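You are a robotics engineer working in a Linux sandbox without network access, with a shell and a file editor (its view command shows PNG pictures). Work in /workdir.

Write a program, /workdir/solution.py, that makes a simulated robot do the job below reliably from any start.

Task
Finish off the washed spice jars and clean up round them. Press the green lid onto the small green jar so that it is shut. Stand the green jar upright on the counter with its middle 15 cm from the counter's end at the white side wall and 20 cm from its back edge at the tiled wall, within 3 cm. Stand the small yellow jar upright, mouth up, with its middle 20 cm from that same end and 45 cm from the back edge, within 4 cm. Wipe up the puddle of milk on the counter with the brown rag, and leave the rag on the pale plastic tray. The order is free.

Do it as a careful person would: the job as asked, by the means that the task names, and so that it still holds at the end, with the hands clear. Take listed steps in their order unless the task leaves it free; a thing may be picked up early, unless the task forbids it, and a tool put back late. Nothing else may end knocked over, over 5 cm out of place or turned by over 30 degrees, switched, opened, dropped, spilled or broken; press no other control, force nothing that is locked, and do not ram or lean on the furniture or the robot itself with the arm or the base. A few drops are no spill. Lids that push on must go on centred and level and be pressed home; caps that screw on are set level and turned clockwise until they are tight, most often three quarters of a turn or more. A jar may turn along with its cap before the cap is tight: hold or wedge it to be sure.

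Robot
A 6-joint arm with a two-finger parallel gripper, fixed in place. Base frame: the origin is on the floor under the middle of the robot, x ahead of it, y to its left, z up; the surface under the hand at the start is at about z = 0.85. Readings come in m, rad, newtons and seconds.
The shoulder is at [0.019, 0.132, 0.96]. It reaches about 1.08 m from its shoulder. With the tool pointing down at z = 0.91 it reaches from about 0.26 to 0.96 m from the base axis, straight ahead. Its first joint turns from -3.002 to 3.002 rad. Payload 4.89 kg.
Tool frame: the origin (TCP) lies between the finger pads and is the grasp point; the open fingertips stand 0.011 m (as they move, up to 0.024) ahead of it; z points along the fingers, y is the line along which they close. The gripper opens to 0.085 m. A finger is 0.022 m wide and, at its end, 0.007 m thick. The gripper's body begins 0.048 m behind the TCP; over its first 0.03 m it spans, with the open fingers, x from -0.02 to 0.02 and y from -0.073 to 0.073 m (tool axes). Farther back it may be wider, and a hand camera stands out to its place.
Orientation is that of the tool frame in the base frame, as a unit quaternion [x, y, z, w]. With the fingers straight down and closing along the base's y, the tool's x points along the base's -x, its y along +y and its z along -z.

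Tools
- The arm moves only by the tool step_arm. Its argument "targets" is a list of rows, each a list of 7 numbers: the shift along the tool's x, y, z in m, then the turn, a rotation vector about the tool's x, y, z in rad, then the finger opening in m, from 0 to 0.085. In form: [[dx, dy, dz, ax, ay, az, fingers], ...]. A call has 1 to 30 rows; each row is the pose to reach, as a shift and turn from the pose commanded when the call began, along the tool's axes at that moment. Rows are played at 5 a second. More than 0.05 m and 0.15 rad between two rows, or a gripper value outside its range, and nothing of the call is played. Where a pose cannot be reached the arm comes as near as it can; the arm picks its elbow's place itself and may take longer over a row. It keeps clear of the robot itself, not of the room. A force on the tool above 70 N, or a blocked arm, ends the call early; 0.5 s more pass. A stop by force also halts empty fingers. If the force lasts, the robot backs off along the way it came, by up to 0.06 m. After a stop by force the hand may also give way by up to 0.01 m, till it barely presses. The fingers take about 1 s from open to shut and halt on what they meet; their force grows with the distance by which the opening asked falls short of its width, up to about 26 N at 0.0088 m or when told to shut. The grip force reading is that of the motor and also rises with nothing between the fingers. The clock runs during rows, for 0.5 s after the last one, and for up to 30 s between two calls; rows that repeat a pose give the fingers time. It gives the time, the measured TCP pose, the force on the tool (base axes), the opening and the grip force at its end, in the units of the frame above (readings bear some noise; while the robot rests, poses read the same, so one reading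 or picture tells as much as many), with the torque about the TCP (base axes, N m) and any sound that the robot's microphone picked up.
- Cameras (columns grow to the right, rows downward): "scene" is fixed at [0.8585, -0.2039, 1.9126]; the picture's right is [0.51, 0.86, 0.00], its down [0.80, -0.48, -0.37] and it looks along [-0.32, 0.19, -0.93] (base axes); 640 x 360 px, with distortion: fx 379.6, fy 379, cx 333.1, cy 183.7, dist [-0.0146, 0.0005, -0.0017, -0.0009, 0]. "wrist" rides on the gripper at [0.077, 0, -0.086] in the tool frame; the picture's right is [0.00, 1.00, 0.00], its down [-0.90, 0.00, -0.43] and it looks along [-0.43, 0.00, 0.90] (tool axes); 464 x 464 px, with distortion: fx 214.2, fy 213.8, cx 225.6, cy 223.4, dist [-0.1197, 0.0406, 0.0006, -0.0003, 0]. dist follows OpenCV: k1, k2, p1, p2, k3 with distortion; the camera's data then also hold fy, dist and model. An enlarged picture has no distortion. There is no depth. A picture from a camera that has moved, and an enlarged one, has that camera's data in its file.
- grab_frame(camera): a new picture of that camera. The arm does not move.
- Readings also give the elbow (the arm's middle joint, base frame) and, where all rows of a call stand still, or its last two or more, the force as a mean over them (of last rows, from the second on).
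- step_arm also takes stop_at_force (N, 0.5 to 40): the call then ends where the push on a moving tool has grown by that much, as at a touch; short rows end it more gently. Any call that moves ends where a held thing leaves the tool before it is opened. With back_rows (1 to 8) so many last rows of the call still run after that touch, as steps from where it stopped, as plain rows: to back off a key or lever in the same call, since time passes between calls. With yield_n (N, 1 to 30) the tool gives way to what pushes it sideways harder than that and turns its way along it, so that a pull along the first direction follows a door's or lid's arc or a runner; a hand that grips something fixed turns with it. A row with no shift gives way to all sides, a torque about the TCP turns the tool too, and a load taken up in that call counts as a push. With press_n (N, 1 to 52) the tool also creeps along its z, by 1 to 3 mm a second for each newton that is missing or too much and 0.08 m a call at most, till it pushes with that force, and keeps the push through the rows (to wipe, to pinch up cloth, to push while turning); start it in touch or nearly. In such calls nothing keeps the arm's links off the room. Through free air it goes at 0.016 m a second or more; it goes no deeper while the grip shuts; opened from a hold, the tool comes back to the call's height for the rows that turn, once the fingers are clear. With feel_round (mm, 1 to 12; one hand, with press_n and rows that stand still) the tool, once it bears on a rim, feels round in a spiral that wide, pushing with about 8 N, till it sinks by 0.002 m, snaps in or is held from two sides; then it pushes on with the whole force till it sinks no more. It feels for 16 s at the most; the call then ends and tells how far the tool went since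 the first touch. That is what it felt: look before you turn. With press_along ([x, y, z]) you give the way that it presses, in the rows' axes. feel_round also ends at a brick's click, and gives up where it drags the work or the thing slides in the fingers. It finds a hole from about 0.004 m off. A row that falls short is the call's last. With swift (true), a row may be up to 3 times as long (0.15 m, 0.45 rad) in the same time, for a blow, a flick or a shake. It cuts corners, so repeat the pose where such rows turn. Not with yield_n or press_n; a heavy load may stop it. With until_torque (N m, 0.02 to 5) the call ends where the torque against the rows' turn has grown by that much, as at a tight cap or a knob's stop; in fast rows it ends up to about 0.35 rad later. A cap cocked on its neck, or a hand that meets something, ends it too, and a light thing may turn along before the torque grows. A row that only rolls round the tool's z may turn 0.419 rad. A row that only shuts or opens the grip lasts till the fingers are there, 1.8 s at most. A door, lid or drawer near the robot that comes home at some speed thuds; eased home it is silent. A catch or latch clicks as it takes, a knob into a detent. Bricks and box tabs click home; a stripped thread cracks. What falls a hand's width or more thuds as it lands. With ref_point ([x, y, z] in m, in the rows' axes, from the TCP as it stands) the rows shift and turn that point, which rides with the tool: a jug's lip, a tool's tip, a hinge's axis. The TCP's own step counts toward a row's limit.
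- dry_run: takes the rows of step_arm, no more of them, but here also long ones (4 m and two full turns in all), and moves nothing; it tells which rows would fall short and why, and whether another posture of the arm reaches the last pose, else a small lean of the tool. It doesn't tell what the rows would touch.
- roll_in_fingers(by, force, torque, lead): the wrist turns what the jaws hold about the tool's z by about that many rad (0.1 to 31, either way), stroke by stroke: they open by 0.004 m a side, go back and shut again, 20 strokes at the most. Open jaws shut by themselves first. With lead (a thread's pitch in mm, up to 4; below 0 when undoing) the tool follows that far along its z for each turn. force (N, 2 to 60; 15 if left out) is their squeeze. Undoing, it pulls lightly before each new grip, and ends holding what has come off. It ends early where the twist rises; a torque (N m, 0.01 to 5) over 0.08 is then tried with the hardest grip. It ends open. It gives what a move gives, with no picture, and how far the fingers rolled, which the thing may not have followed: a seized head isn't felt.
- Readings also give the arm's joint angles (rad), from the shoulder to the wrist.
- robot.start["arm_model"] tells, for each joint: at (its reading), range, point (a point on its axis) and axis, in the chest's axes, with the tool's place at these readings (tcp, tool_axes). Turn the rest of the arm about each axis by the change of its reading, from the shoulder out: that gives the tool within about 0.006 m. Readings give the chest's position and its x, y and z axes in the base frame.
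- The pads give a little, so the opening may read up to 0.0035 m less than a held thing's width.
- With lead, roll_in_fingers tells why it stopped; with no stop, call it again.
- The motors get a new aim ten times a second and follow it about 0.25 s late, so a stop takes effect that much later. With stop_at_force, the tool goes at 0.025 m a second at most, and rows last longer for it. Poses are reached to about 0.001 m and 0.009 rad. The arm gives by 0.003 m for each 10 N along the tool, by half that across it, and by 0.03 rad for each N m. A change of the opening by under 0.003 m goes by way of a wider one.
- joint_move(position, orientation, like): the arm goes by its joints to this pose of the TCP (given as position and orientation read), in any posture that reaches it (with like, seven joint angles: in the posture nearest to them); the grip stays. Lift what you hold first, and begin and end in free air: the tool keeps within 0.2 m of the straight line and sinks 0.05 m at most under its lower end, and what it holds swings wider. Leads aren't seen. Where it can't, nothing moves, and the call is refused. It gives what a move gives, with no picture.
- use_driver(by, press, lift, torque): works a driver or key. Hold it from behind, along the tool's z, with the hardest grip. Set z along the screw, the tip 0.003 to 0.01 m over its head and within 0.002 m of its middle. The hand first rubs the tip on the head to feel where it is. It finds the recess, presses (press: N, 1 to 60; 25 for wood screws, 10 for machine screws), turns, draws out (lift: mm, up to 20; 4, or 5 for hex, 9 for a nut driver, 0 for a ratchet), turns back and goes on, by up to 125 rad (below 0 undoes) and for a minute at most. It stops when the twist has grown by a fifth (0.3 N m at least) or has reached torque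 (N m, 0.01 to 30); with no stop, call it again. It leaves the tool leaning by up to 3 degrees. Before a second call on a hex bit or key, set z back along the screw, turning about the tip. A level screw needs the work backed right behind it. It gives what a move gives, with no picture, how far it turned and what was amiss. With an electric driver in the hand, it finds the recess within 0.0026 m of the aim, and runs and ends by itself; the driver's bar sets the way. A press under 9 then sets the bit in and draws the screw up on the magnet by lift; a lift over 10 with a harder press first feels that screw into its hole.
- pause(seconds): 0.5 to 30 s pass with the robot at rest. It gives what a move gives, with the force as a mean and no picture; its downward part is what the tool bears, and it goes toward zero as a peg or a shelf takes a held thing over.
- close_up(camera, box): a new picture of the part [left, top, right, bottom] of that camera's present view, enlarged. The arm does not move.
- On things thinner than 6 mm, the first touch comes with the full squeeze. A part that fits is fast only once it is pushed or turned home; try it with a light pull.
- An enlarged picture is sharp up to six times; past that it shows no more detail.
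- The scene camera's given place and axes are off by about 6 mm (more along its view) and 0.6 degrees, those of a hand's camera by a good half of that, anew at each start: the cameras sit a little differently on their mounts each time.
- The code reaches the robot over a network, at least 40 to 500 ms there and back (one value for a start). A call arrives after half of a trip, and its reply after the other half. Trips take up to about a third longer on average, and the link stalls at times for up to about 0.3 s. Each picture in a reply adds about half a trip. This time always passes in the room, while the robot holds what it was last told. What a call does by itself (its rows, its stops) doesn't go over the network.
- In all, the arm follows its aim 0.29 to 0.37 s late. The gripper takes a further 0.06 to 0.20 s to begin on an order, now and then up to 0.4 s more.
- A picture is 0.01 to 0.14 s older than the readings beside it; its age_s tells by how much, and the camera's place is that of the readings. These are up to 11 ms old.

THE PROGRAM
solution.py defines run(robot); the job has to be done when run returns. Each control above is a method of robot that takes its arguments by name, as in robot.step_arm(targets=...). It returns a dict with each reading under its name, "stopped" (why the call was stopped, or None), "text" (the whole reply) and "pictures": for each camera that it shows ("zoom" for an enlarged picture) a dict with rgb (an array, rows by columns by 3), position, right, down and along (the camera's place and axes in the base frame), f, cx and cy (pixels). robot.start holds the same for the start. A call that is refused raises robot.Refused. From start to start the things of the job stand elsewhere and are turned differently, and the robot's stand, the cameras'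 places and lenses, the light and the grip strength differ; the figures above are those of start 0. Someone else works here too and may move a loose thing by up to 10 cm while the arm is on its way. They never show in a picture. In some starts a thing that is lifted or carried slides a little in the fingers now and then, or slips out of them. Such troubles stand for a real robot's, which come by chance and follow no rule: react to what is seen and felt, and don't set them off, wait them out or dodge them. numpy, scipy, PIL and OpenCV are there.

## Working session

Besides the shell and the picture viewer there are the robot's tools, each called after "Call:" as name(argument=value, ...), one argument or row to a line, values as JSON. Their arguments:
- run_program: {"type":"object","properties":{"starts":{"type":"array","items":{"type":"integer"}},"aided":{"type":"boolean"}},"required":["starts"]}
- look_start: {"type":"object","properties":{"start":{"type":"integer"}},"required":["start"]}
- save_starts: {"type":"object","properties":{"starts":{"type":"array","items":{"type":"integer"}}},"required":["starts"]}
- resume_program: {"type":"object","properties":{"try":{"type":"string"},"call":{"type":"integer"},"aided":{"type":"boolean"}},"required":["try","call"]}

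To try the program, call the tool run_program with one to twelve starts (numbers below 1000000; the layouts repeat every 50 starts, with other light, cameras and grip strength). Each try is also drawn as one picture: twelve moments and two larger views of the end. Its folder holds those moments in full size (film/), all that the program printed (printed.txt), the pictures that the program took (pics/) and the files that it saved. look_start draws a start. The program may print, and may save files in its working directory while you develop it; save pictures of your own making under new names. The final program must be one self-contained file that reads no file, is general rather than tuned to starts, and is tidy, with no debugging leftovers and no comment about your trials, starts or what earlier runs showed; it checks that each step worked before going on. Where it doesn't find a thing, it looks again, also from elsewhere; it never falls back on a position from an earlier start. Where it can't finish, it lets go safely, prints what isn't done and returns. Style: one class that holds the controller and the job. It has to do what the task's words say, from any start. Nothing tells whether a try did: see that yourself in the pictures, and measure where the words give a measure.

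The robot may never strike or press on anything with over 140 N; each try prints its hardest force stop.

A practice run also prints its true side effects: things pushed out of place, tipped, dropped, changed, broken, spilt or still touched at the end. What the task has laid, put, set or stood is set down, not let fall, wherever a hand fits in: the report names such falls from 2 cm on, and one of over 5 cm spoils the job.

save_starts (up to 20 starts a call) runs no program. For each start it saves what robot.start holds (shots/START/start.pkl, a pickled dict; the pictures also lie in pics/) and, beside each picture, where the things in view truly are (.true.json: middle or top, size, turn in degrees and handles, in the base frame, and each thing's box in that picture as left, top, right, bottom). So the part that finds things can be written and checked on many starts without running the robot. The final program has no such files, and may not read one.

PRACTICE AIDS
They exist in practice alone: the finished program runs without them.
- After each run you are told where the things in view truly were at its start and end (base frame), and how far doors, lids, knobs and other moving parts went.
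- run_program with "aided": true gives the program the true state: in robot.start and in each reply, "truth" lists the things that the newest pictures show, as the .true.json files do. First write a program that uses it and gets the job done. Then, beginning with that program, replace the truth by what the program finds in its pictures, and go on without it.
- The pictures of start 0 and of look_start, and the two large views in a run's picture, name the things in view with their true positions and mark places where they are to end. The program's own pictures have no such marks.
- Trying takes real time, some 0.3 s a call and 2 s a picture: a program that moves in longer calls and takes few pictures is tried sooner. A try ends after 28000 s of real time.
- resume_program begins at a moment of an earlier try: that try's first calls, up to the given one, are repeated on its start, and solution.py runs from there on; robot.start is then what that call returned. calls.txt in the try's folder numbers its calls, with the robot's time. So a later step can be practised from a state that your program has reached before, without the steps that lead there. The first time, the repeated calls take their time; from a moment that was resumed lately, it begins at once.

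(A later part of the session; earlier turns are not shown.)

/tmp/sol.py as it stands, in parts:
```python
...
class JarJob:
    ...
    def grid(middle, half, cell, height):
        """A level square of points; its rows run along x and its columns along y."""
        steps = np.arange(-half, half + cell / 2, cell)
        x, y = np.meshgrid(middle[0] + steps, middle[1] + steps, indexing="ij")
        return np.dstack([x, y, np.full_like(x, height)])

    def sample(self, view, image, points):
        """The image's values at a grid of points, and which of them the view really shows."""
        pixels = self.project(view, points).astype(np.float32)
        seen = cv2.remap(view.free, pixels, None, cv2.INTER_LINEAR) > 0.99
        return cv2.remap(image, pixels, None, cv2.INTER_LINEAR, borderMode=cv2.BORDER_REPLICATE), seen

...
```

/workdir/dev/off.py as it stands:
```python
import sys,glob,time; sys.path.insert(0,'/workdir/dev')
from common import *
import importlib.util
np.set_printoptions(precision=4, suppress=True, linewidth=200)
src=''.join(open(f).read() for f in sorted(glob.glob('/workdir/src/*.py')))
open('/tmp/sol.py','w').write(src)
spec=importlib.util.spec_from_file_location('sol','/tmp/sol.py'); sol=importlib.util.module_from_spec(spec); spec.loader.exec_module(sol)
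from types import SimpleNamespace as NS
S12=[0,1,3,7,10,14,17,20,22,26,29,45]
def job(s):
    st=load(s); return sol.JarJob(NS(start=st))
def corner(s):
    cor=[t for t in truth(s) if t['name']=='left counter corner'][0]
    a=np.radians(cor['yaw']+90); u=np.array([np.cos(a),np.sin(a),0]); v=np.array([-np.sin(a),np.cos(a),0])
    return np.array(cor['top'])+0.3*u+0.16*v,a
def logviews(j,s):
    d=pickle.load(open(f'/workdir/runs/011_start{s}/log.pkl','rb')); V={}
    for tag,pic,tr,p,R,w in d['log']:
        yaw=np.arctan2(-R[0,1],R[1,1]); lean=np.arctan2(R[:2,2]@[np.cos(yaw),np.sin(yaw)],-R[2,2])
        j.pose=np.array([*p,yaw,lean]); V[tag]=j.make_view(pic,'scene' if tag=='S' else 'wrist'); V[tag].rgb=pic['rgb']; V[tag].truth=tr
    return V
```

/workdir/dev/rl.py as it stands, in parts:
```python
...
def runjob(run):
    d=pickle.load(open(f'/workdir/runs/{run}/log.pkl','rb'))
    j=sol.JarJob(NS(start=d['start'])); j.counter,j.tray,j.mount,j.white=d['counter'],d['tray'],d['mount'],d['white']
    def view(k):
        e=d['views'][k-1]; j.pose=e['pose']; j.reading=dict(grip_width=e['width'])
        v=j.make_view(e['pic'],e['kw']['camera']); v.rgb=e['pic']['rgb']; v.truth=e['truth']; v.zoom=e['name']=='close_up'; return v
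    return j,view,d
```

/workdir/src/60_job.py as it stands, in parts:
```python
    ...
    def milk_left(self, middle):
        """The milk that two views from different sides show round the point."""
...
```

View /workdir/runs/014_start5/film.png

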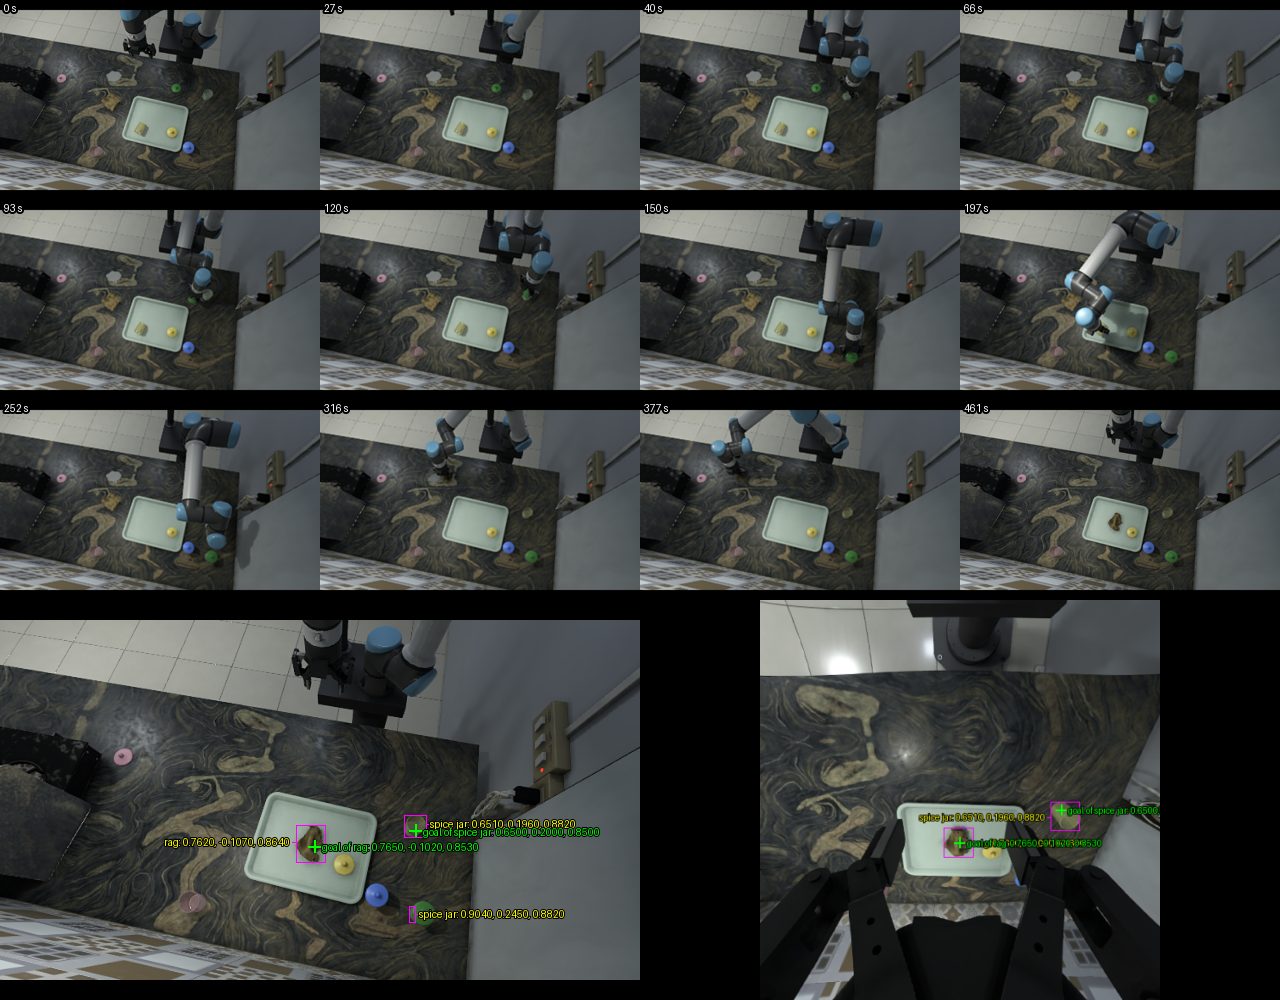

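```bash
cd /workdir && grep -v "^  #" runs/014_start5/log.txt | cut -c1-330 | head -70; grep -n "left the tool\|thud" runs/014_start5/log.txt | cut -c1-300
```

```text
> survey
   things ['<kind=green jar centre=[0.5295 0.1879 0.882 ] axis=[0. 0. 1.] top=0.915>', '<kind=yellow jar centre=[ 0.8135 -0.1801  0.885 ] axis=[0. 0. 1.] top=0.918>', '<kind=green lid centre=[ 0.5095 -0.0201  0.865 ] axis=[0. 0. 1.] top=0.880>', '<kind=rag centre=[ 0.6815 -0.4161  0.86  ] axis=[0. 0. 1.] top=0.872>'] others ['<c
> locate green jar
< fits [<centre=[0.5313 0.1849 0.882 ] axis=[0. 0. 1.] score=0.845>,<centre=[0.5354 0.1878 0.883 ] axis=[ 0.  0. -1.] score=0.368>] | truth spice jar err [1.3 0.9 0. ] tilt 0 cpu 1.6
< locate <kind=green jar centre=[0.5313 0.1849 0.882 ] axis=[0. 0. 1.] top=0.915> | truth spice jar err [1.3 0.9 0. ] tilt 0 cpu 2.0
> locate green lid
< fits [<centre=[ 0.5095 -0.0195  0.865 ] axis=[0. 0. 1.] score=0.842>,<centre=[ 0.5117 -0.0218  0.8631] axis=[ 0.5455 -0.2855 -0.788 ] score=0.548>] | truth jar lid err [1.5 0.5 0. ] tilt 0 cpu 1.8
< locate <kind=green lid centre=[ 0.5095 -0.0195  0.865 ] axis=[0. 0. 1.] top=0.880> | truth jar lid err [1.5 0.5 0. ] tilt 0 cpu 2.1
> plan_shift <kind=green lid centre=[ 0.5095 -0.0195  0.865 ] axis=[0. 0. 1.] top=0.880> <kind=green lid centre=[0.5313 0.1849 0.942 ] axis=[0. 0. 1.] top=0.957>
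< plan_shift <way=[[ 0.5095 -0.0195  0.9975 -0.7854  0.    ],[ 0.5204  0.0827  0.9975 -0.7854  0.    ],[ 0.5204  0.0827  0.9975 -0.7854  0.    ],[ 0.5313  0.1849  0.9975 -0.7854  0.    ],[ 0.5313  0.1849  0.9645 -0.7854  0.    ]] goal=<kind=green lid centre=[0.5313 0.1849 0.942 ] axis=[0. 0. 1.] top=0.957>>  cpu 0.5
> pick <kind=green lid>
> still_there <kind=green lid centre=[ 0.5095 -0.0195  0.865 ] axis=[0. 0. 1.] top=0.880>
< still_there True  cpu 0.1
> locate green jar [0.070,0,0.090]
< locate RAISED RuntimeError('the green lid slipped out of the fingers')
> put_away
> locate green jar
< fits [<centre=[0.531  0.1843 0.882 ] axis=[0. 0. 1.] score=0.847>,<centre=[0.5345 0.188  0.883 ] axis=[ 0.  0. -1.] score=0.379>] | truth spice jar err [1.  0.3 0. ] tilt 0 cpu 1.7
< locate <kind=green jar centre=[0.531  0.1843 0.882 ] axis=[0. 0. 1.] top=0.915> | truth spice jar err [1.  0.3 0. ] tilt 0 cpu 2.1
> locate green lid
< fits [<centre=[0.5645 0.1025 0.865 ] axis=[0. 0. 1.] score=0.845>,<centre=[0.5656 0.1022 0.8631] axis=[ 0.1095 -0.6059 -0.788 ] score=0.619>] | truth jar lid err [1.5 0.5 0. ] tilt 0 cpu 2.0
< locate <kind=green lid centre=[0.5645 0.1025 0.865 ] axis=[0. 0. 1.] top=0.880> | truth jar lid err [1.5 0.5 0. ] tilt 0 cpu 2.4
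> plan_shift <kind=green lid centre=[0.5645 0.1025 0.865 ] axis=[0. 0. 1.] top=0.880> <kind=green lid centre=[0.531  0.1843 0.942 ] axis=[0. 0. 1.] top=0.957>
< plan_shift <way=[[ 0.5645  0.1025  0.9975 -0.7854  0.    ],[ 0.5478  0.1434  0.9975 -0.7854  0.    ],[ 0.5478  0.1434  0.9975 -0.7854  0.    ],[ 0.531   0.1843  0.9975 -0.7854  0.    ],[ 0.531   0.1843  0.9645 -0.7854  0.    ]] goal=<kind=green lid centre=[0.531  0.1843 0.942 ] axis=[0. 0. 1.] top=0.957>>  cpu 0.5
> pick <kind=green lid>
> still_there <kind=green lid centre=[0.5645 0.1025 0.865 ] axis=[0. 0. 1.] top=0.880>
< still_there True  cpu 0.2
> locate green jar [0.070,0,0.090]
< fits [<centre=[0.5314 0.1843 0.882 ] axis=[0. 0. 1.] score=0.861>,<centre=[0.5288 0.1905 0.8776] axis=[-0.8372 -0.5458  0.0349] score=0.391>] | truth spice jar err [1.4 0.3 0. ] tilt 0 cpu 1.7
< locate <kind=green jar centre=[0.5314 0.1843 0.882 ] axis=[0. 0. 1.] top=0.915> | truth spice jar err [1.4 0.3 0. ] tilt 0 cpu 2.6
> press_lid <kind=green jar centre=[0.5314 0.1843 0.882 ] axis=[0. 0. 1.] top=0.915>
> locate shut jar
< fits [<centre=[0.5325 0.1848 0.882 ] axis=[0. 0. 1.] score=0.922>,<centre=[0.5412 0.1844 0.879 ] axis=[ 0.164  -0.9809  0.1045] score=0.439>] | truth spice jar err [ 1.5 -0.2  0. ] tilt 0 cpu 1.5
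< locate <kind=shut jar centre=[0.5325 0.1848 0.882 ] axis=[0. 0. 1.] top=0.939> | truth spice jar err [ 1.5 -0.2  0. ] tilt 0 cpu 1.9
> shift <kind=shut jar centre=[0.5325 0.1848 0.882 ] axis=[0. 0. 1.] top=0.939> [<kind=shut jar centre=[0.9035 0.2449 0.882 ] axis=[0. 0. 1.] top=0.939>,<kind=shut jar centre=[0.9135 0.2449 0.882 ] axis=[0. 0. 1.] top=0.939>,<kind=shut jar centre=[0.9035 0.2549 0.882 ] axis=[0. 0. 1.] top=0.939>,<kind=shut jar centre=[0.8935 0.2
> plan_shift <kind=shut jar centre=[0.5325 0.1848 0.882 ] axis=[0. 0. 1.] top=0.939> <kind=shut jar centre=[0.9035 0.2449 0.882 ] axis=[0. 0. 1.] top=0.939>
< plan_shift <way=[[0.527  0.1833 0.9049 0.2618 0.6981],[0.7124 0.2133 0.9049 0.2618 0.6981],[0.7124 0.2133 0.9049 0.2618 0.6981],[0.8979 0.2434 0.9049 0.2618 0.6981],[0.8979 0.2434 0.8849 0.2618 0.6981]] goal=<kind=shut jar centre=[0.9035 0.2449 0.882 ] axis=[0. 0. 1.] top=0.939>>  cpu 0.1
> pick <kind=shut jar>
> still_there <kind=shut jar centre=[0.5325 0.1848 0.882 ] axis=[0. 0. 1.] top=0.939>
< still_there True  cpu 0.1
> set_down [[0.527  0.1833 0.9049 0.2618 0.6981],[0.7124 0.2133 0.9049 0.2618 0.6981],[0.7124 0.2133 0.9049 0.2618 0.6981],[0.8979 0.2434 0.9049 0.2618 0.6981],[0.8979 0.2434 0.8849 0.2618 0.6981]] <kind=shut jar centre=[0.9035 0.2449 0.882 ] axis=[0. 0. 1.] top=0.939>
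> locate shut jar
< fits [<centre=[0.9039 0.2438 0.882 ] axis=[0. 0. 1.] score=0.923>,<centre=[0.9035 0.2466 0.879 ] axis=[-0.9103  0.4005  0.1045] score=0.425>] | truth spice jar err [-0.1 -1.2  0. ] tilt 0 cpu 1.8
< locate <kind=shut jar centre=[0.9039 0.2438 0.882 ] axis=[0. 0. 1.] top=0.939> | truth spice jar err [-0.1 -1.2  0. ] tilt 0 cpu 2.2
> locate yellow jar
< fits [<centre=[ 0.8213 -0.1839  0.8806] axis=[ 0.9623 -0.2699  0.0349] score=0.814>,<centre=[ 0.8225 -0.1842  0.8806] axis=[-0.9722  0.2315  0.0349] score=0.595>] | truth spice jar err [ 0.3 -0.9  1.6] tilt 88 cpu 1.0
< locate <kind=yellow jar centre=[ 0.8213 -0.1839  0.8806] axis=[ 0.9623 -0.2699  0.0349] top=0.911> | truth spice jar err [ 0.3 -0.9  1.6] tilt 88 cpu 1.3
> shift <kind=yellow jar centre=[ 0.8213 -0.1839  0.8806] axis=[ 0.9623 -0.2699  0.0349] top=0.911> [<kind=yellow jar centre=[0.6533 0.196  0.882 ] axis=[0. 0. 1.] top=0.915>,<kind=yellow jar centre=[0.6658 0.196  0.882 ] axis=[0. 0. 1.] top=0.915>,<kind=yellow jar centre=[0.6533 0.2085 0.882 ] axis=[0. 0. 1.] top=0.915>,<kind=y
> plan_shift <kind=yellow jar centre=[ 0.8213 -0.1839  0.8806] axis=[ 0.9623 -0.2699  0.0349] top=0.911> <kind=yellow jar centre=[ 0.8213 -0.1839  0.8806] axis=[0.4997 0.8655 0.0349] top=0.911>
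< plan_shift None  cpu 0.3
> plan_shift <kind=yellow jar centre=[ 0.8213 -0.1839  0.8806] axis=[ 0.9623 -0.2699  0.0349] top=0.911> <kind=yellow jar centre=[ 0.8213 -0.1839  0.8806] axis=[0.     0.9994 0.0349] top=0.911>
< plan_shift None  cpu 0.3
> plan_shift <kind=yellow jar centre=[ 0.8213 -0.1839  0.8806] axis=[ 0.9623 -0.2699  0.0349] top=0.911> <kind=yellow jar centre=[ 0.8213 -0.1839  0.8806] axis=[-0.4997  0.8655  0.0349] top=0.911>
< plan_shift None  cpu 0.2
> plan_shift <kind=yellow jar centre=[ 0.8213 -0.1839  0.8806] axis=[ 0.9623 -0.2699  0.0349] top=0.911> <kind=yellow jar centre=[ 0.8213 -0.1839  0.8806] axis=[-0.9994  0.      0.0349] top=0.911>
< plan_shift <way=[[ 0.8272 -0.1855  0.9048 -0.2734 -0.0524],[ 0.8211 -0.1847  0.9048 -1.7075 -0.0524],[ 0.8211 -0.1847  0.9048 -1.7075 -0.0524],[ 0.8151 -0.1839  0.9048 -3.1416 -0.0524],[ 0.8151 -0.1839  0.8848 -3.1416 -0.0524]] goal=<kind=yellow jar centre=[ 0.8213 -0.1839  0.8806] axis=[-0.9994  0.      0.0349] top=0.911>>  c
> pick <kind=yellow jar>
> still_there <kind=yellow jar centre=[ 0.8213 -0.1839  0.8806] axis=[ 0.9623 -0.2699  0.0349] top=0.911>
< still_there True  cpu 0.1
> set_down [[ 0.8272 -0.1855  0.9048 -0.2734 -0.0524],[ 0.8211 -0.1847  0.9048 -1.7075 -0.0524],[ 0.8211 -0.1847  0.9048 -1.7075 -0.0524],[ 0.8151 -0.1839  0.9048 -3.1416 -0.0524],[ 0.8151 -0.1839  0.8848 -3.1416 -0.0524]] <kind=yellow jar centre=[ 0.8213 -0.1839  0.8806] axis=[-0.9994  0.      0.0349] top=0.911>
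> locate yellow jar
< fits [<centre=[ 0.8201 -0.1847  0.8806] axis=[-0.9994  0.0044  0.0349] score=0.818>,<centre=[ 0.8179 -0.1849  0.8806] axis=[ 0.997  -0.0688  0.0349] score=0.593>] | truth spice jar err [ 1.1 -0.7  1.6] tilt 88 cpu 1.6
< locate <kind=yellow jar centre=[ 0.8201 -0.1847  0.8806] axis=[-0.9994  0.0044  0.0349] top=0.911> | truth spice jar err [ 1.1 -0.7  1.6] tilt 88 cpu 1.9
> shift <kind=yellow jar centre=[ 0.8201 -0.1847  0.8806] axis=[-0.9994  0.0044  0.0349] top=0.911> [<kind=yellow jar centre=[0.6533 0.196  0.882 ] axis=[0. 0. 1.] top=0.915>,<kind=yellow jar centre=[0.6658 0.196  0.882 ] axis=[0. 0. 1.] top=0.915>,<kind=yellow jar centre=[0.6533 0.2085 0.882 ] axis=[0. 0. 1.] top=0.915>,<kind=y
> plan_shift <kind=yellow jar centre=[ 0.8201 -0.1847  0.8806] axis=[-0.9994  0.0044  0.0349] top=0.911> <kind=yellow jar centre=[0.6533 0.196  0.882 ] axis=[0. 0. 1.] top=0.915>
< plan_shift <way=[[ 0.8114 -0.1846  0.9588 -0.0044  0.7505],[ 0.7337  0.0057  0.9588 -0.0022 -0.0175],[ 0.7337  0.0057  0.9588 -0.0022 -0.0175],[ 0.6561  0.196   0.9588  0.     -0.7854],[ 0.6561  0.196   0.8908  0.     -0.7854]] goal=<kind=yellow jar centre=[0.6533 0.196  0.882 ] axis=[0. 0. 1.] top=0.915>>  cpu 0.3
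> pick <kind=yellow jar>
> still_there <kind=yellow jar centre=[ 0.8201 -0.1847  0.8806] axis=[-0.9994  0.0044  0.0349] top=0.911>
< still_there True  cpu 0.2
> set_down [[ 0.8114 -0.1846  0.9588 -0.0044  0.7505],[ 0.7337  0.0057  0.9588 -0.0022 -0.0175],[ 0.7337  0.0057  0.9588 -0.0022 -0.0175],[ 0.6561  0.196   0.9588  0.     -0.7854],[ 0.6561  0.196   0.8908  0.     -0.7854]] <kind=yellow jar centre=[0.6533 0.196  0.882 ] axis=[0. 0. 1.] top=0.915>
39:  #33 t66 n13  p[0.5812, 0.1351, 0.9713] F[-0.2, 1.4, 0.4] w0.0000 stopped in row 13: the held thing left the tool; the commanded pose is now the measured one ['stopped in row 13: the held thing left the tool; the commanded pose is now the measured one']
```

```bash
cd /workdir && for s in 5 16 29 22 3 20; do echo "== $s"; grep -E "^(>|<) (wipe|milk_left|still_there F|.*RAISED)" runs/014_start$s/log.txt | cut -c1-120 | tr '\n' ';'; echo; grep -o "milk [0-9]* \[.*corner" runs/014_start$s/log.txt; grep -c "heard" runs/014_start$s/log.txt;  grep -o "heard: [a-z, ]*" runs/014_start$s/log.txt | tr '\n' ';'; echo; done; ls runs/014_start5 runs/014_start5/film; cat dev/pv.py
```

```text
== 5
< locate RAISED RuntimeError('the green lid slipped out of the fingers');> wipe arr(417, 3);> milk_left [ 0.5019 -0.4582  0.85  ];< milk_left []  cpu 0.2;> wipe arr(417, 3);> milk_left [ 0.5019 -0.4582  0.85  ];< milk_left []  cpu 0.3;
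milk 417 [ 0.5019 -0.4582  0.85  ] corner
1
heard: snap;
== 16
> wipe arr(414, 3);> milk_left [ 0.5507 -0.5082  0.85  ];< milk_left arr(5, 3)  cpu 0.3;> wipe arr(419, 3);> milk_left [ 0.5507 -0.5082  0.85  ];< milk_left []  cpu 0.3;
milk 414 [ 0.5507 -0.5082  0.85  ] corner
1
heard: snap;
== 29
> wipe arr(413, 3);> milk_left [ 0.4526 -0.4585  0.85  ];< milk_left arr(39, 3)  cpu 0.7;> wipe arr(452, 3);> milk_left [ 0.4526 -0.4585  0.85  ];< milk_left []  cpu 0.1;
milk 413 [ 0.4526 -0.4585  0.85  ] corner
1
heard: snap;
== 22
> wipe arr(387, 3);> milk_left [ 0.1708 -0.5366  0.85  ];< milk_left arr(79, 3)  cpu 0.2;> wipe arr(466, 3);> milk_left [ 0.1708 -0.5366  0.85  ];< milk_left []  cpu 0.1;
milk 387 [ 0.1708 -0.5366  0.85  ] corner
1
heard: snap;
== 3
> wipe arr(407, 3);> milk_left [ 0.4503 -0.46    0.85  ];< milk_left []  cpu 0.4;> wipe arr(407, 3);> milk_left [ 0.4503 -0.46    0.85  ];< milk_left []  cpu 0.1;
milk 407 [ 0.4503 -0.46    0.85  ] corner
1
heard: snap;
== 20
> wipe arr(430, 3);> milk_left [ 0.5511 -0.5098  0.85  ];< milk_left []  cpu 0.2;> wipe arr(430, 3);> milk_left [ 0.5511 -0.5098  0.85  ];< milk_left []  cpu 0.3;
milk 430 [ 0.5511 -0.5098  0.85  ] corner
1
heard: snap;
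runs/014_start5:
calls.txt
film
film.png
log.pkl
log.txt
pics
printed.txt
solution.py

runs/014_start5/film:
00_0s.png
01_27s.png
02_40s.png
03_66s.png
04_93s.png
05_120s.png
06_150s.png
07_197s.png
08_252s.png
09_316s.png
10_377s.png
11_461s.png
import sys,pickle,numpy as np,cv2
run=sys.argv[1]; d=pickle.load(open(f'/workdir/runs/{run}/log.pkl','rb')); cols=int(sys.argv[2]); size=int(sys.argv[3]); ims=[]
for k in sys.argv[4:]:
    dd=d
    if ':' in k: r,k=k.split(':'); dd=pickle.load(open(f'/workdir/runs/{r}/log.pkl','rb'))
    im=dd['views'][int(k)-1]['pic']['rgb'][...,::-1]; s=size/max(im.shape[:2]); im=cv2.resize(im,None,fx=s,fy=s,interpolation=cv2.INTER_AREA if s<1 else cv2.INTER_CUBIC)
    c=np.zeros((size,size,3),np.uint8); c[:im.shape[0],:im.shape[1]]=im[:size,:size]; cv2.putText(c,k,(4,16),0,0.55,(0,0,255),2); ims.append(c)
while len(ims)%cols: ims.append(0*ims[0])
cv2.imwrite('/workdir/view/m.png',np.vstack([np.hstack(ims[i:i+cols]) for i in range(0,len(ims),cols)]))
```

```bash
cd /workdir && cat dev/rl.py && cat > dev/milkv.py <<'EOF'
import sys,re,numpy as np,cv2
sys.path.insert(0,'/workdir/dev'); sys.path.insert(0,'/workdir')
from rl import *
rows=[]
for run in sys.argv[1:]:
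    j,view,d=runjob(run)
    log=open(f'/workdir/runs/{run}/log.txt').read()
    mid=np.array([float(x) for x in re.search(r'> milk_left \[(.*?)\]',log).group(1).split()])
    ks=[3]
    for m in re.finditer(r'> milk_left(.*?)< milk_left',log,re.S): ks+= [int(x) for x in re.findall(r'pic (\d+)',m.group(1))]
    ims=[]
    pts=j.grid(mid,0.12,0.001,0.85)
    ks=[4]+ks[1:3]+ks[-2:]
    for k in ks:
        v=view(k); im,seen=j.sample(v,d['views'][k-1]['pic']['rgb'],pts)
        im=np.clip(255*(im/255.)**0.7,0,255).astype(np.uint8)[::-1,::-1,::-1].copy(); cv2.putText(im,f'{run[4:]}:{k}',(4,14),0,0.45,(0,0,255),1); ims.append(im)
    rows.append(np.hstack(ims))
cv2.imwrite('/workdir/view/m.png',np.vstack(rows))
EOF
python3 dev/milkv.py 014_start22 014_start29 014_start16 014_start20
```

```text
from off import *
def runjob(run):
    d=pickle.load(open(f'/workdir/runs/{run}/log.pkl','rb'))
    j=sol.JarJob(NS(start=d['start'])); j.counter,j.tray,j.mount,j.white=d['counter'],d['tray'],d['mount'],d['white']
    def view(k):
        e=d['views'][k-1]; j.pose=e['pose']; j.reading=dict(grip_width=e['width'])
        v=j.make_view(e['pic'],e['kw']['camera']); v.rgb=e['pic']['rgb']; v.truth=e['truth']; v.zoom=e['name']=='close_up'; return v
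    return j,view,d
```

View /workdir/view/m.png

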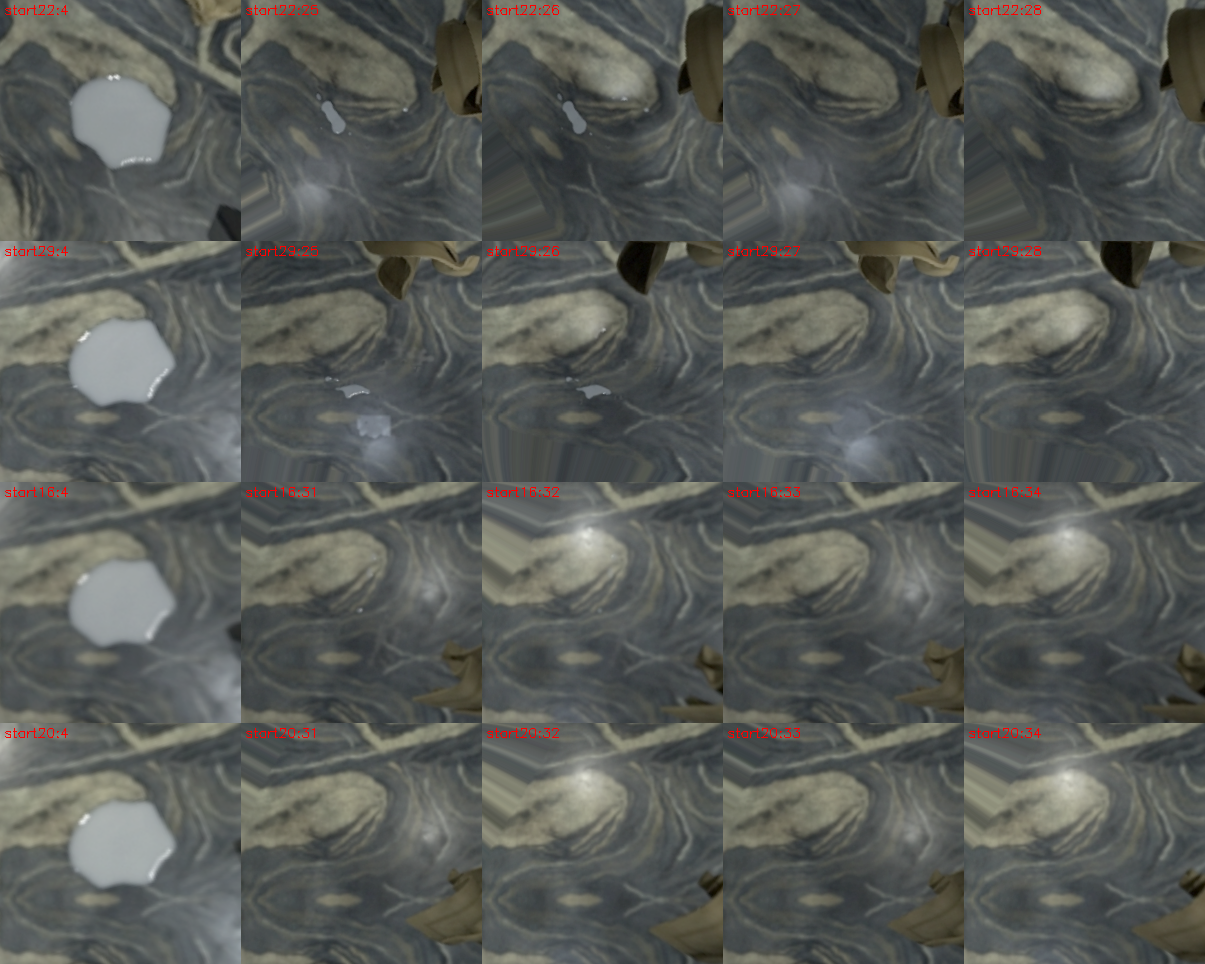

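Call:
run_program(
  starts=[101,102,104,106,107,108,109,111,112,113,114,115],
  aided=true,
)

```text
start 101: the program ran to its end; ended at 339 s after 181 calls; force stops 0; side effects: none; picture: runs/015_start101/film.png
truly, at the start (base frame, m): spice jar middle [0.528, 0.146, 0.882], turned -28.0 degrees; left counter corner top [0.85, 0.24, 0.85], turned -90.0 degrees; spice jar middle [0.849, -0.183, 0.879], turned -106.0 degrees; rag middle [0.729, -0.423, 0.856]; plastic tray top [0.793, -0.102, 0.853], turned -93.0 degrees; charging cable middle [0.647, 0.356, 1.017]; jar lid middle [0.536, -0.02, 0.865], turned -90.0 degrees; phone charger middle [0.663, 0.386, 1.152], turned 89.0 degrees; spare cord middle [0.636, 0.375, 1.009]; socket switch middle [0.57, 0.421, 1.166], turned to 8.0 degrees (shut -8.0, open 8.0); counter lamp switch middle [0.52, 0.421, 1.166], turned to 8.0 degrees (shut -8.0, open 8.0); room light switch middle [0.47, 0.421, 1.166], turned to 8.0 degrees (shut -8.0, open 8.0); cable connector middle [0.647, 0.364, 0.911], turned -78.0 degrees; duster middle [0.642, 0.416, 0.965]; jar lid middle [0.832, 0.006, 0.867], turned -90.0 degrees; jar lid middle [0.908, 0.111, 0.924], turned -90.0 degrees
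truly, at the end (base frame, m): spice jar middle [0.95, 0.246, 0.882], turned -27.0 degrees; left counter corner top [0.85, 0.24, 0.85], turned -90.0 degrees; spice jar middle [0.698, 0.195, 0.882], turned 47.0 degrees; rag middle [0.797, -0.112, 0.865]; plastic tray top [0.793, -0.102, 0.853], turned -93.0 degrees
truly, parts that move: socket switch turns from -8 (shut) to 8 (open) degrees: 8 at the start, 8 to 8 on the way, 8 at the end; counter lamp switch turns from -8 (shut) to 8 (open) degrees: 8 at the start, 8 to 8 on the way, 8 at the end; room light switch turns from -8 (shut) to 8 (open) degrees: 8 at the start, 8 to 8 on the way, 8 at the end; left guard wing turns from 0 (shut) to 60 (open) degrees: 0 at the start, 0 to 0 on the way, 0 at the end
The job is done.

start 102: the program ran to its end; ended at 401 s after 207 calls; force stops 0; side effects: none; picture: runs/015_start102/film.png
truly, at the start (base frame, m): spice jar middle [0.594, 0.132, 0.882], turned -130.0 degrees; left counter corner top [0.8, 0.24, 0.85], turned -90.0 degrees; spice jar middle [0.891, -0.184, 0.879], turned -106.0 degrees; rag middle [0.679, -0.423, 0.856]; plastic tray top [0.835, -0.102, 0.853], turned -93.0 degrees; room light switch middle [0.42, 0.42, 1.166], turned to 8.0 degrees (shut -8.0, open 8.0); counter lamp switch middle [0.47, 0.42, 1.166], turned to 8.0 degrees (shut -8.0, open 8.0); socket switch middle [0.52, 0.42, 1.166], turned to 8.0 degrees (shut -8.0, open 8.0); phone charger middle [0.613, 0.386, 1.152], turned 89.0 degrees; mains plug middle [0.598, 0.399, 1.103], turned 78.0 degrees; spare cord middle [0.586, 0.375, 1.009]; charging cable middle [0.597, 0.356, 1.017]; duster middle [0.592, 0.415, 0.965]
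truly, at the end (base frame, m): spice jar middle [0.902, 0.247, 0.882], turned -123.0 degrees; left counter corner top [0.8, 0.24, 0.85], turned -90.0 degrees; spice jar middle [0.651, 0.197, 0.882], turned 81.0 degrees; rag middle [0.832, -0.106, 0.864]; plastic tray top [0.835, -0.102, 0.853], turned -93.0 degrees
truly, parts that move: room light switch turns from -8 (shut) to 8 (open) degrees: 8 at the start, 8 to 8 on the way, 8 at the end; counter lamp switch turns from -8 (shut) to 8 (open) degrees: 8 at the start, 8 to 8 on the way, 8 at the end; socket switch turns from -8 (shut) to 8 (open) degrees: 8 at the start, 8 to 8 on the way, 8 at the end; left guard wing turns from 0 (shut) to 60 (open) degrees: 0 at the start, 0 to 0 on the way, 0 at the end
Trouble: the fingers did not close on the shut jar.
The job is done.

start 104: the program ran to its end; ended at 361 s after 189 calls; force stops 0; side effects: none; picture: runs/015_start104/film.png
truly, at the start (base frame, m): spice jar middle [0.549, 0.276, 0.882], turned -65.0 degrees; left counter corner top [0.85, 0.24, 0.85], turned -90.0 degrees; spice jar middle [0.725, -0.184, 0.879], turned -106.0 degrees; rag middle [0.729, -0.423, 0.856]; plastic tray top [0.669, -0.102, 0.853], turned -93.0 degrees; jar lid middle [0.784, 0.111, 0.924], turned -90.0 degrees; jar lid middle [0.708, 0.005, 0.867], turned -90.0 degrees; spice jar middle [0.784, 0.111, 0.882], turned -90.0 degrees; charging cable middle [0.647, 0.356, 1.017]; plastic tray middle [0.669, -0.102, 0.86], turned -93.0 degrees; jar lid middle [0.412, -0.02, 0.865], turned -90.0 degrees; spare cord middle [0.636, 0.375, 1.009]; phone charger middle [0.663, 0.386, 1.152], turned 89.0 degrees; cable connector middle [0.647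, 0.364, 0.911], turned -78.0 degrees; socket switch middle [0.57, 0.42, 1.166], turned to 8.0 degrees (shut -8.0, open 8.0); counter lamp switch middle [0.52, 0.42, 1.166], turned to 8.0 degrees (shut -8.0, open 8.0)
truly, at the end (base frame, m): spice jar middle [0.95, 0.247, 0.882], turned -67.0 degrees; left counter corner top [0.85, 0.24, 0.85], turned -90.0 degrees; spice jar middle [0.702, 0.197, 0.882], turned -70.0 degrees; rag middle [0.667, -0.104, 0.864]; plastic tray top [0.669, -0.102, 0.853], turned -93.0 degrees; plastic tray middle [0.669, -0.102, 0.86], turned -93.0 degrees
truly, parts that move: socket switch turns from -8 (shut) to 8 (open) degrees: 8 at the start, 8 to 8 on the way, 8 at the end; counter lamp switch turns from -8 (shut) to 8 (open) degrees: 8 at the start, 8 to 8 on the way, 8 at the end; room light switch turns from -8 (shut) to 8 (open) degrees: 8 at the start, 8 to 8 on the way, 8 at the end
The job is done.

start 106: the program ran to its end; ended at 410 s after 192 calls; force stops 0; side effects: none; picture: runs/015_start106/film.png
truly, at the start (base frame, m): spice jar middle [0.606, 0.272, 0.882], turned -134.0 degrees; left counter corner top [0.85, 0.24, 0.85], turned -90.0 degrees; spice jar middle [0.75, -0.184, 0.879], turned -106.0 degrees; rag middle [0.729, -0.423, 0.856]; plastic tray top [0.694, -0.102, 0.853], turned -93.0 degrees; room light switch middle [0.47, 0.42, 1.166], turned to 8.0 degrees (shut -8.0, open 8.0); counter lamp switch middle [0.52, 0.42, 1.166], turned to 8.0 degrees (shut -8.0, open 8.0); socket switch middle [0.57, 0.42, 1.166], turned to 8.0 degrees (shut -8.0, open 8.0); mains plug middle [0.648, 0.399, 1.103], turned 78.0 degrees; spare cord middle [0.636, 0.375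, 1.009]; charging cable middle [0.647, 0.356, 1.017]; phone charger middle [0.663, 0.386, 1.152], turned 89.0 degrees; duster middle [0.642, 0.415, 0.965]; cable connector middle [0.647, 0.364, 0.911], turned -78.0 degrees; jar lid middle [0.437, -0.02, 0.865], turned -90.0 degrees
truly, at the end (base frame, m): spice jar middle [0.949, 0.246, 0.882], turned -136.0 degrees; left counter corner top [0.85, 0.24, 0.85], turned -90.0 degrees; spice jar middle [0.701, 0.197, 0.882], turned -68.0 degrees; rag middle [0.69, -0.104, 0.864]; plastic tray top [0.694, -0.102, 0.853], turned -93.0 degrees; plastic tray middle [0.694, -0.102, 0.86], turned -93.0 degrees
truly, parts that move: room light switch turns from -8 (shut) to 8 (open) degrees: 8 at the start, 8 to 8 on the way, 8 at the end; counter lamp switch turns from -8 (shut) to 8 (open) degrees: 8 at the start, 8 to 8 on the way, 8 at the end; socket switch turns from -8 (shut) to 8 (open) degrees: 8 at the start, 8 to 8 on the way, 8 at the end
The job is done.

start 107: the program ran to its end; ended at 366 s after 174 calls; force stops 0; side effects: none; picture: runs/015_start107/film.png
truly, at the start (base frame, m): spice jar middle [0.735, 0.164, 0.882], turned 148.0 degrees; left counter corner top [0.8, 0.24, 0.85], turned -90.0 degrees; spice jar middle [0.896, -0.183, 0.879], turned -106.0 degrees; rag middle [0.679, -0.423, 0.856]; plastic tray top [0.84, -0.102, 0.853], turned -93.0 degrees; jar lid middle [0.583, -0.02, 0.865], turned -90.0 degrees; plastic tray middle [0.84, -0.102, 0.86], turned -93.0 degrees; jar lid middle [0.879, 0.006, 0.867], turned -90.0 degrees; jar lid middle [0.955, 0.111, 0.924], turned -90.0 degrees
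truly, at the end (base frame, m): spice jar middle [0.904, 0.249, 0.882], turned 153.0 degrees; left counter corner top [0.8, 0.24, 0.85], turned -90.0 degrees; spice jar middle [0.652, 0.201, 0.882], turned 81.0 degrees; rag middle [0.839, -0.106, 0.864]; plastic tray top [0.84, -0.102, 0.853], turned -93.0 degrees
truly, parts that move: socket switch turns from -8 (shut) to 8 (open) degrees: 8 at the start, 8 to 8 on the way, 8 at the end; counter lamp switch turns from -8 (shut) to 8 (open) degrees: 8 at the start, 8 to 8 on the way, 8 at the end; room light switch turns from -8 (shut) to 8 (open) degrees: 8 at the start, 8 to 8 on the way, 8 at the end
The job is done.

start 108: the program ran to its end; ended at 402 s after 245 calls; force stops 0; side effects: none; picture: runs/015_start108/film.png
truly, at the start (base frame, m): spice jar middle [0.591, 0.224, 0.882], turned 14.0 degrees; left counter corner top [0.8, 0.24, 0.85], turned -90.0 degrees; spice jar middle [0.717, -0.184, 0.879], turned -106.0 degrees; rag middle [0.679, -0.423, 0.856]; plastic tray top [0.661, -0.102, 0.853], turned -93.0 degrees; charging cable middle [0.597, 0.356, 1.017]; phone charger middle [0.613, 0.386, 1.152], turned 89.0 degrees; spare cord middle [0.586, 0.375, 1.009]; jar lid middle [0.776, 0.111, 0.924], turned -90.0 degrees; socket switch middle [0.52, 0.42, 1.166], turned to 8.0 degrees (shut -8.0, open 8.0); cable connector middle [0.597, 0.364, 0.911], turned -78.0 degrees; counter lamp switch middle [0.47, 0.42, 1.166], turned to 8.0 degrees (shut -8.0, open 8.0); duster middle [0.592, 0.415, 0.965]; spice jar middle [0.776, 0.111, 0.882], turned -90.0 degrees; jar lid middle [0.7, 0.005, 0.867], turned -90.0 degrees; room light switch middle [0.42, 0.42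, 1.166], turned to 8.0 degrees (shut -8.0, open 8.0)
truly, at the end (base frame, m): spice jar middle [0.902, 0.246, 0.882], turned 21.0 degrees; left counter corner top [0.8, 0.24, 0.85], turned -90.0 degrees; spice jar middle [0.654, 0.197, 0.882], turned -80.0 degrees; rag middle [0.658, -0.104, 0.864]; plastic tray top [0.661, -0.102, 0.853], turned -93.0 degrees; plastic tray middle [0.661, -0.102, 0.86], turned -93.0 degrees
truly, parts that move: socket switch turns from -8 (shut) to 8 (open) degrees: 8 at the start, 8 to 8 on the way, 8 at the end; counter lamp switch turns from -8 (shut) to 8 (open) degrees: 8 at the start, 8 to 8 on the way, 8 at the end; room light switch turns from -8 (shut) to 8 (open) degrees: 8 at the start, 8 to 8 on the way, 8 at the end
The job is done.

start 109: the program ran to its end; ended at 347 s after 175 calls; force stops 0; side effects: none; picture: runs/015_start109/film.png
truly, at the start (base frame, m): spice jar middle [0.766, 0.119, 0.882], turned 58.0 degrees; left counter corner top [0.8, 0.19, 0.85], turned -90.0 degrees; spice jar middle [0.852, -0.234, 0.879], turned -106.0 degrees; rag middle [0.679, -0.473, 0.856]; plastic tray top [0.796, -0.152, 0.853], turned -93.0 degrees; jar lid middle [0.539, -0.07, 0.865], turned -90.0 degrees; plastic tray middle [0.796, -0.152, 0.86], turned -93.0 degrees; jar lid middle [0.835, -0.045, 0.867], turned -90.0 degrees; charging cable middle [0.597, 0.306, 1.017]; phone charger middle [0.613, 0.336, 1.152], turned 89.0 degrees
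truly, at the end (base frame, m): spice jar middle [0.903, 0.193, 0.882], turned 58.0 degrees; left counter corner top [0.8, 0.19, 0.85], turned -90.0 degrees; spice jar middle [0.651, 0.144, 0.882], turned 81.0 degrees; rag middle [0.793, -0.159, 0.867]; plastic tray top [0.796, -0.152, 0.853], turned -93.0 degrees
truly, parts that move: socket switch turns from -8 (shut) to 8 (open) degrees: 8 at the start, 8 to 8 on the way, 8 at the end
The job is done.

start 111: the program ran to its end; ended at 333 s after 158 calls; force stops 0; side effects: none; picture: runs/015_start111/film.png
truly, at the start (base frame, m): spice jar middle [0.337, 0.192, 0.882], turned -78.0 degrees; left counter corner top [0.8, 0.24, 0.85], turned -90.0 degrees; spice jar middle [0.636, -0.183, 0.879], turned -106.0 degrees; rag middle [0.679, -0.423, 0.856]; plastic tray top [0.58, -0.102, 0.853], turned -93.0 degrees; jar lid middle [0.695, 0.111, 0.924], turned -90.0 degrees; jar lid middle [0.619, 0.006, 0.867], turned -90.0 degrees; spice jar middle [0.695, 0.111, 0.882], turned -90.0 degrees; plastic tray middle [0.58, -0.102, 0.86], turned -93.0 degrees; charging cable middle [0.597, 0.356, 1.017]; phone charger middle [0.613, 0.386, 1.152], turned 89.0 degrees; spare cord middle [0.586, 0.375, 1.009]; jar lid middle [0.323, -0.02, 0.865], turned -90.0 degrees; mains plug middle [0.598, 0.4, 1.103], turned 78.0 degrees; socket switch middle [0.52, 0.421, 1.166], turned to 8.0 degrees (shut -8.0, open 8.0); counter lamp switch middle [0.47, 0.421, 1.166], turned to 8.0 degrees (shut -8.0, open 8.0)
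truly, at the end (base frame, m): spice jar middle [0.898, 0.249, 0.882], turned -69.0 degrees; left counter corner top [0.8, 0.24, 0.85], turned -90.0 degrees; spice jar middle [0.649, 0.196, 0.882], turned -114.0 degrees; rag middle [0.573, -0.106, 0.864]; plastic tray top [0.58, -0.102, 0.853], turned -93.0 degrees; plastic tray middle [0.58, -0.102, 0.86], turned -93.0 degrees; jar lid middle [0.619, 0.006, 0.867], turned -90.0 degrees
truly, parts that move: socket switch turns from -8 (shut) to 8 (open) degrees: 8 at the start, 8 to 8 on the way, 8 at the end; counter lamp switch turns from -8 (shut) to 8 (open) degrees: 8 at the start, 8 to 8 on the way, 8 at the end; room light switch turns from -8 (shut) to 8 (open) degrees: 8 at the start, 8 to 8 on the way, 8 at the end; left guard wing turns from 0 (shut) to 60 (open) degrees: 0 at the start, 0 to 0 on the way, 0 at the end
The job is done.

start 112: the program ran to its end; ended at 363 s after 176 calls; force stops 0; side effects: none; picture: runs/015_start112/film.png
truly, at the start (base frame, m): spice jar middle [0.532, 0.1, 0.882], turned -166.0 degrees; left counter corner top [0.8, 0.19, 0.85], turned -90.0 degrees; spice jar middle [0.827, -0.234, 0.879], turned -106.0 degrees; rag middle [0.679, -0.473, 0.856]; plastic tray top [0.771, -0.152, 0.853], turned -93.0 degrees; jar lid middle [0.514, -0.07, 0.865], turned -90.0 degrees
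truly, at the end (base frame, m): spice jar middle [0.898, 0.196, 0.882], turned -164.0 degrees; left counter corner top [0.8, 0.19, 0.85], turned -90.0 degrees; spice jar middle [0.645, 0.149, 0.882], turned 81.0 degrees; rag middle [0.767, -0.157, 0.863]; plastic tray top [0.771, -0.152, 0.853], turned -93.0 degrees
truly, parts that move: socket switch turns from -8 (shut) to 8 (open) degrees: 8 at the start, 8 to 8 on the way, 8 at the end; counter lamp switch turns from -8 (shut) to 8 (open) degrees: 8 at the start, 8 to 8 on the way, 8 at the end; room light switch turns from -8 (shut) to 8 (open) degrees: 8 at the start, 8 to 8 on the way, 8 at the end
The job is done.

start 113: the program ran to its end; ended at 345 s after 177 calls; force stops 0; side effects: none; picture: runs/015_start113/film.png
truly, at the start (base frame, m): spice jar middle [0.62, 0.286, 0.882], turned -132.0 degrees; left counter corner top [0.75, 0.24, 0.85], turned -90.0 degrees; spice jar middle [0.713, -0.152, 0.879], turned -106.0 degrees; rag middle [0.629, -0.423, 0.856]; plastic tray top [0.657, -0.07, 0.853], turned -93.0 degrees
truly, at the end (base frame, m): spice jar middle [0.85, 0.245, 0.882], turned -132.0 degrees; left counter corner top [0.75, 0.24, 0.85], turned -90.0 degrees; spice jar middle [0.601, 0.196, 0.882], turned -105.0 degrees; rag middle [0.656, -0.075, 0.864]; plastic tray top [0.657, -0.07, 0.853], turned -93.0 degrees; plastic tray middle [0.657, -0.07, 0.86], turned -93.0 degrees
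truly, parts that move: socket switch turns from -8 (shut) to 8 (open) degrees: 8 at the start, 8 to 8 on the way, 8 at the end; counter lamp switch turns from -8 (shut) to 8 (open) degrees: 8 at the start, 8 to 8 on the way, 8 at the end; room light switch turns from -8 (shut) to 8 (open) degrees: 8 at the start, 8 to 8 on the way, 8 at the end
The job is done.

start 114: the program ran to its end; ended at 355 s after 195 calls; force stops 0; side effects: none; picture: runs/015_start114/film.png
truly, at the start (base frame, m): spice jar middle [0.73, 0.126, 0.882], turned -41.0 degrees; left counter corner top [0.8, 0.19, 0.85], turned -90.0 degrees; spice jar middle [0.889, -0.234, 0.879], turned -106.0 degrees; rag middle [0.679, -0.473, 0.856]; plastic tray top [0.833, -0.152, 0.853], turned -93.0 degrees
truly, at the end (base frame, m): left counter corner top [0.8, 0.19, 0.85], turned -90.0 degrees; spice jar middle [0.652, 0.148, 0.882], turned -114.0 degrees; rag middle [0.832, -0.159, 0.864]; plastic tray top [0.833, -0.152, 0.853], turned -93.0 degrees
truly, parts that move: socket switch turns from -8 (shut) to 8 (open) degrees: 8 at the start, 8 to 8 on the way, 8 at the end; counter lamp switch turns from -8 (shut) to 8 (open) degrees: 8 at the start, 8 to 8 on the way, 8 at the end; room light switch turns from -8 (shut) to 8 (open) degrees: 8 at the start, 8 to 8 on the way, 8 at the end
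Trouble: the fingers did not close on the shut jar.
The job is done.

start 115: the program ran to its end; ended at 354 s after 166 calls; force stops 0; side effects: none; picture: runs/015_start115/film.png
truly, at the start (base frame, m): spice jar middle [0.485, 0.252, 0.882], turned -142.0 degrees; left counter corner top [0.8, 0.29, 0.85], turned -90.0 degrees; spice jar middle [0.727, -0.134, 0.879], turned -106.0 degrees; rag middle [0.679, -0.373, 0.856]; plastic tray top [0.671, -0.052, 0.853], turned -93.0 degrees; phone charger middle [0.613, 0.436, 1.152], turned 89.0 degrees; charging cable middle [0.597, 0.406, 1.017]; socket switch middle [0.52, 0.47, 1.166], turned to 8.0 degrees (shut -8.0, open 8.0); counter lamp switch middle [0.47, 0.47, 1.166], turned to 8.0 degrees (shut -8.0, open 8.0); jar lid middle [0.414, 0.03, 0.865], turned -90.0 degrees; mains plug middle [0.598, 0.449, 1.103], turned 78.0 degrees; spare cord middle [0.586, 0.425, 1.009]; room light switch middle [0.42, 0.47, 1.166], turned to 8.0 degrees (shut -8.0, open 8.0); jar lid middle [0.786, 0.161, 0.924], turned -90.0 degrees; jar lid middle [0.71, 0.055, 0.867], turned -90.0 degrees; plastic tray middle [0.671, -0.052, 0.86], turned -93.0 degrees
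truly, at the end (base frame, m): spice jar middle [0.898, 0.298, 0.882], turned -139.0 degrees; left counter corner top [0.8, 0.29, 0.85], turned -90.0 degrees; spice jar middle [0.65, 0.249, 0.882], turned -54.0 degrees; rag middle [0.672, -0.054, 0.866]; plastic tray top [0.671, -0.052, 0.853], turned -93.0 degrees; plastic tray middle [0.671, -0.052, 0.86], turned -93.0 degrees
truly, parts that move: socket switch turns from -8 (shut) to 8 (open) degrees: 8 at the start, 8 to 8 on the way, 8 at the end; counter lamp switch turns from -8 (shut) to 8 (open) degrees: 8 at the start, 8 to 8 on the way, 8 at the end; room light switch turns from -8 (shut) to 8 (open) degrees: 8 at the start, 8 to 8 on the way, 8 at the end
The job is done.
```

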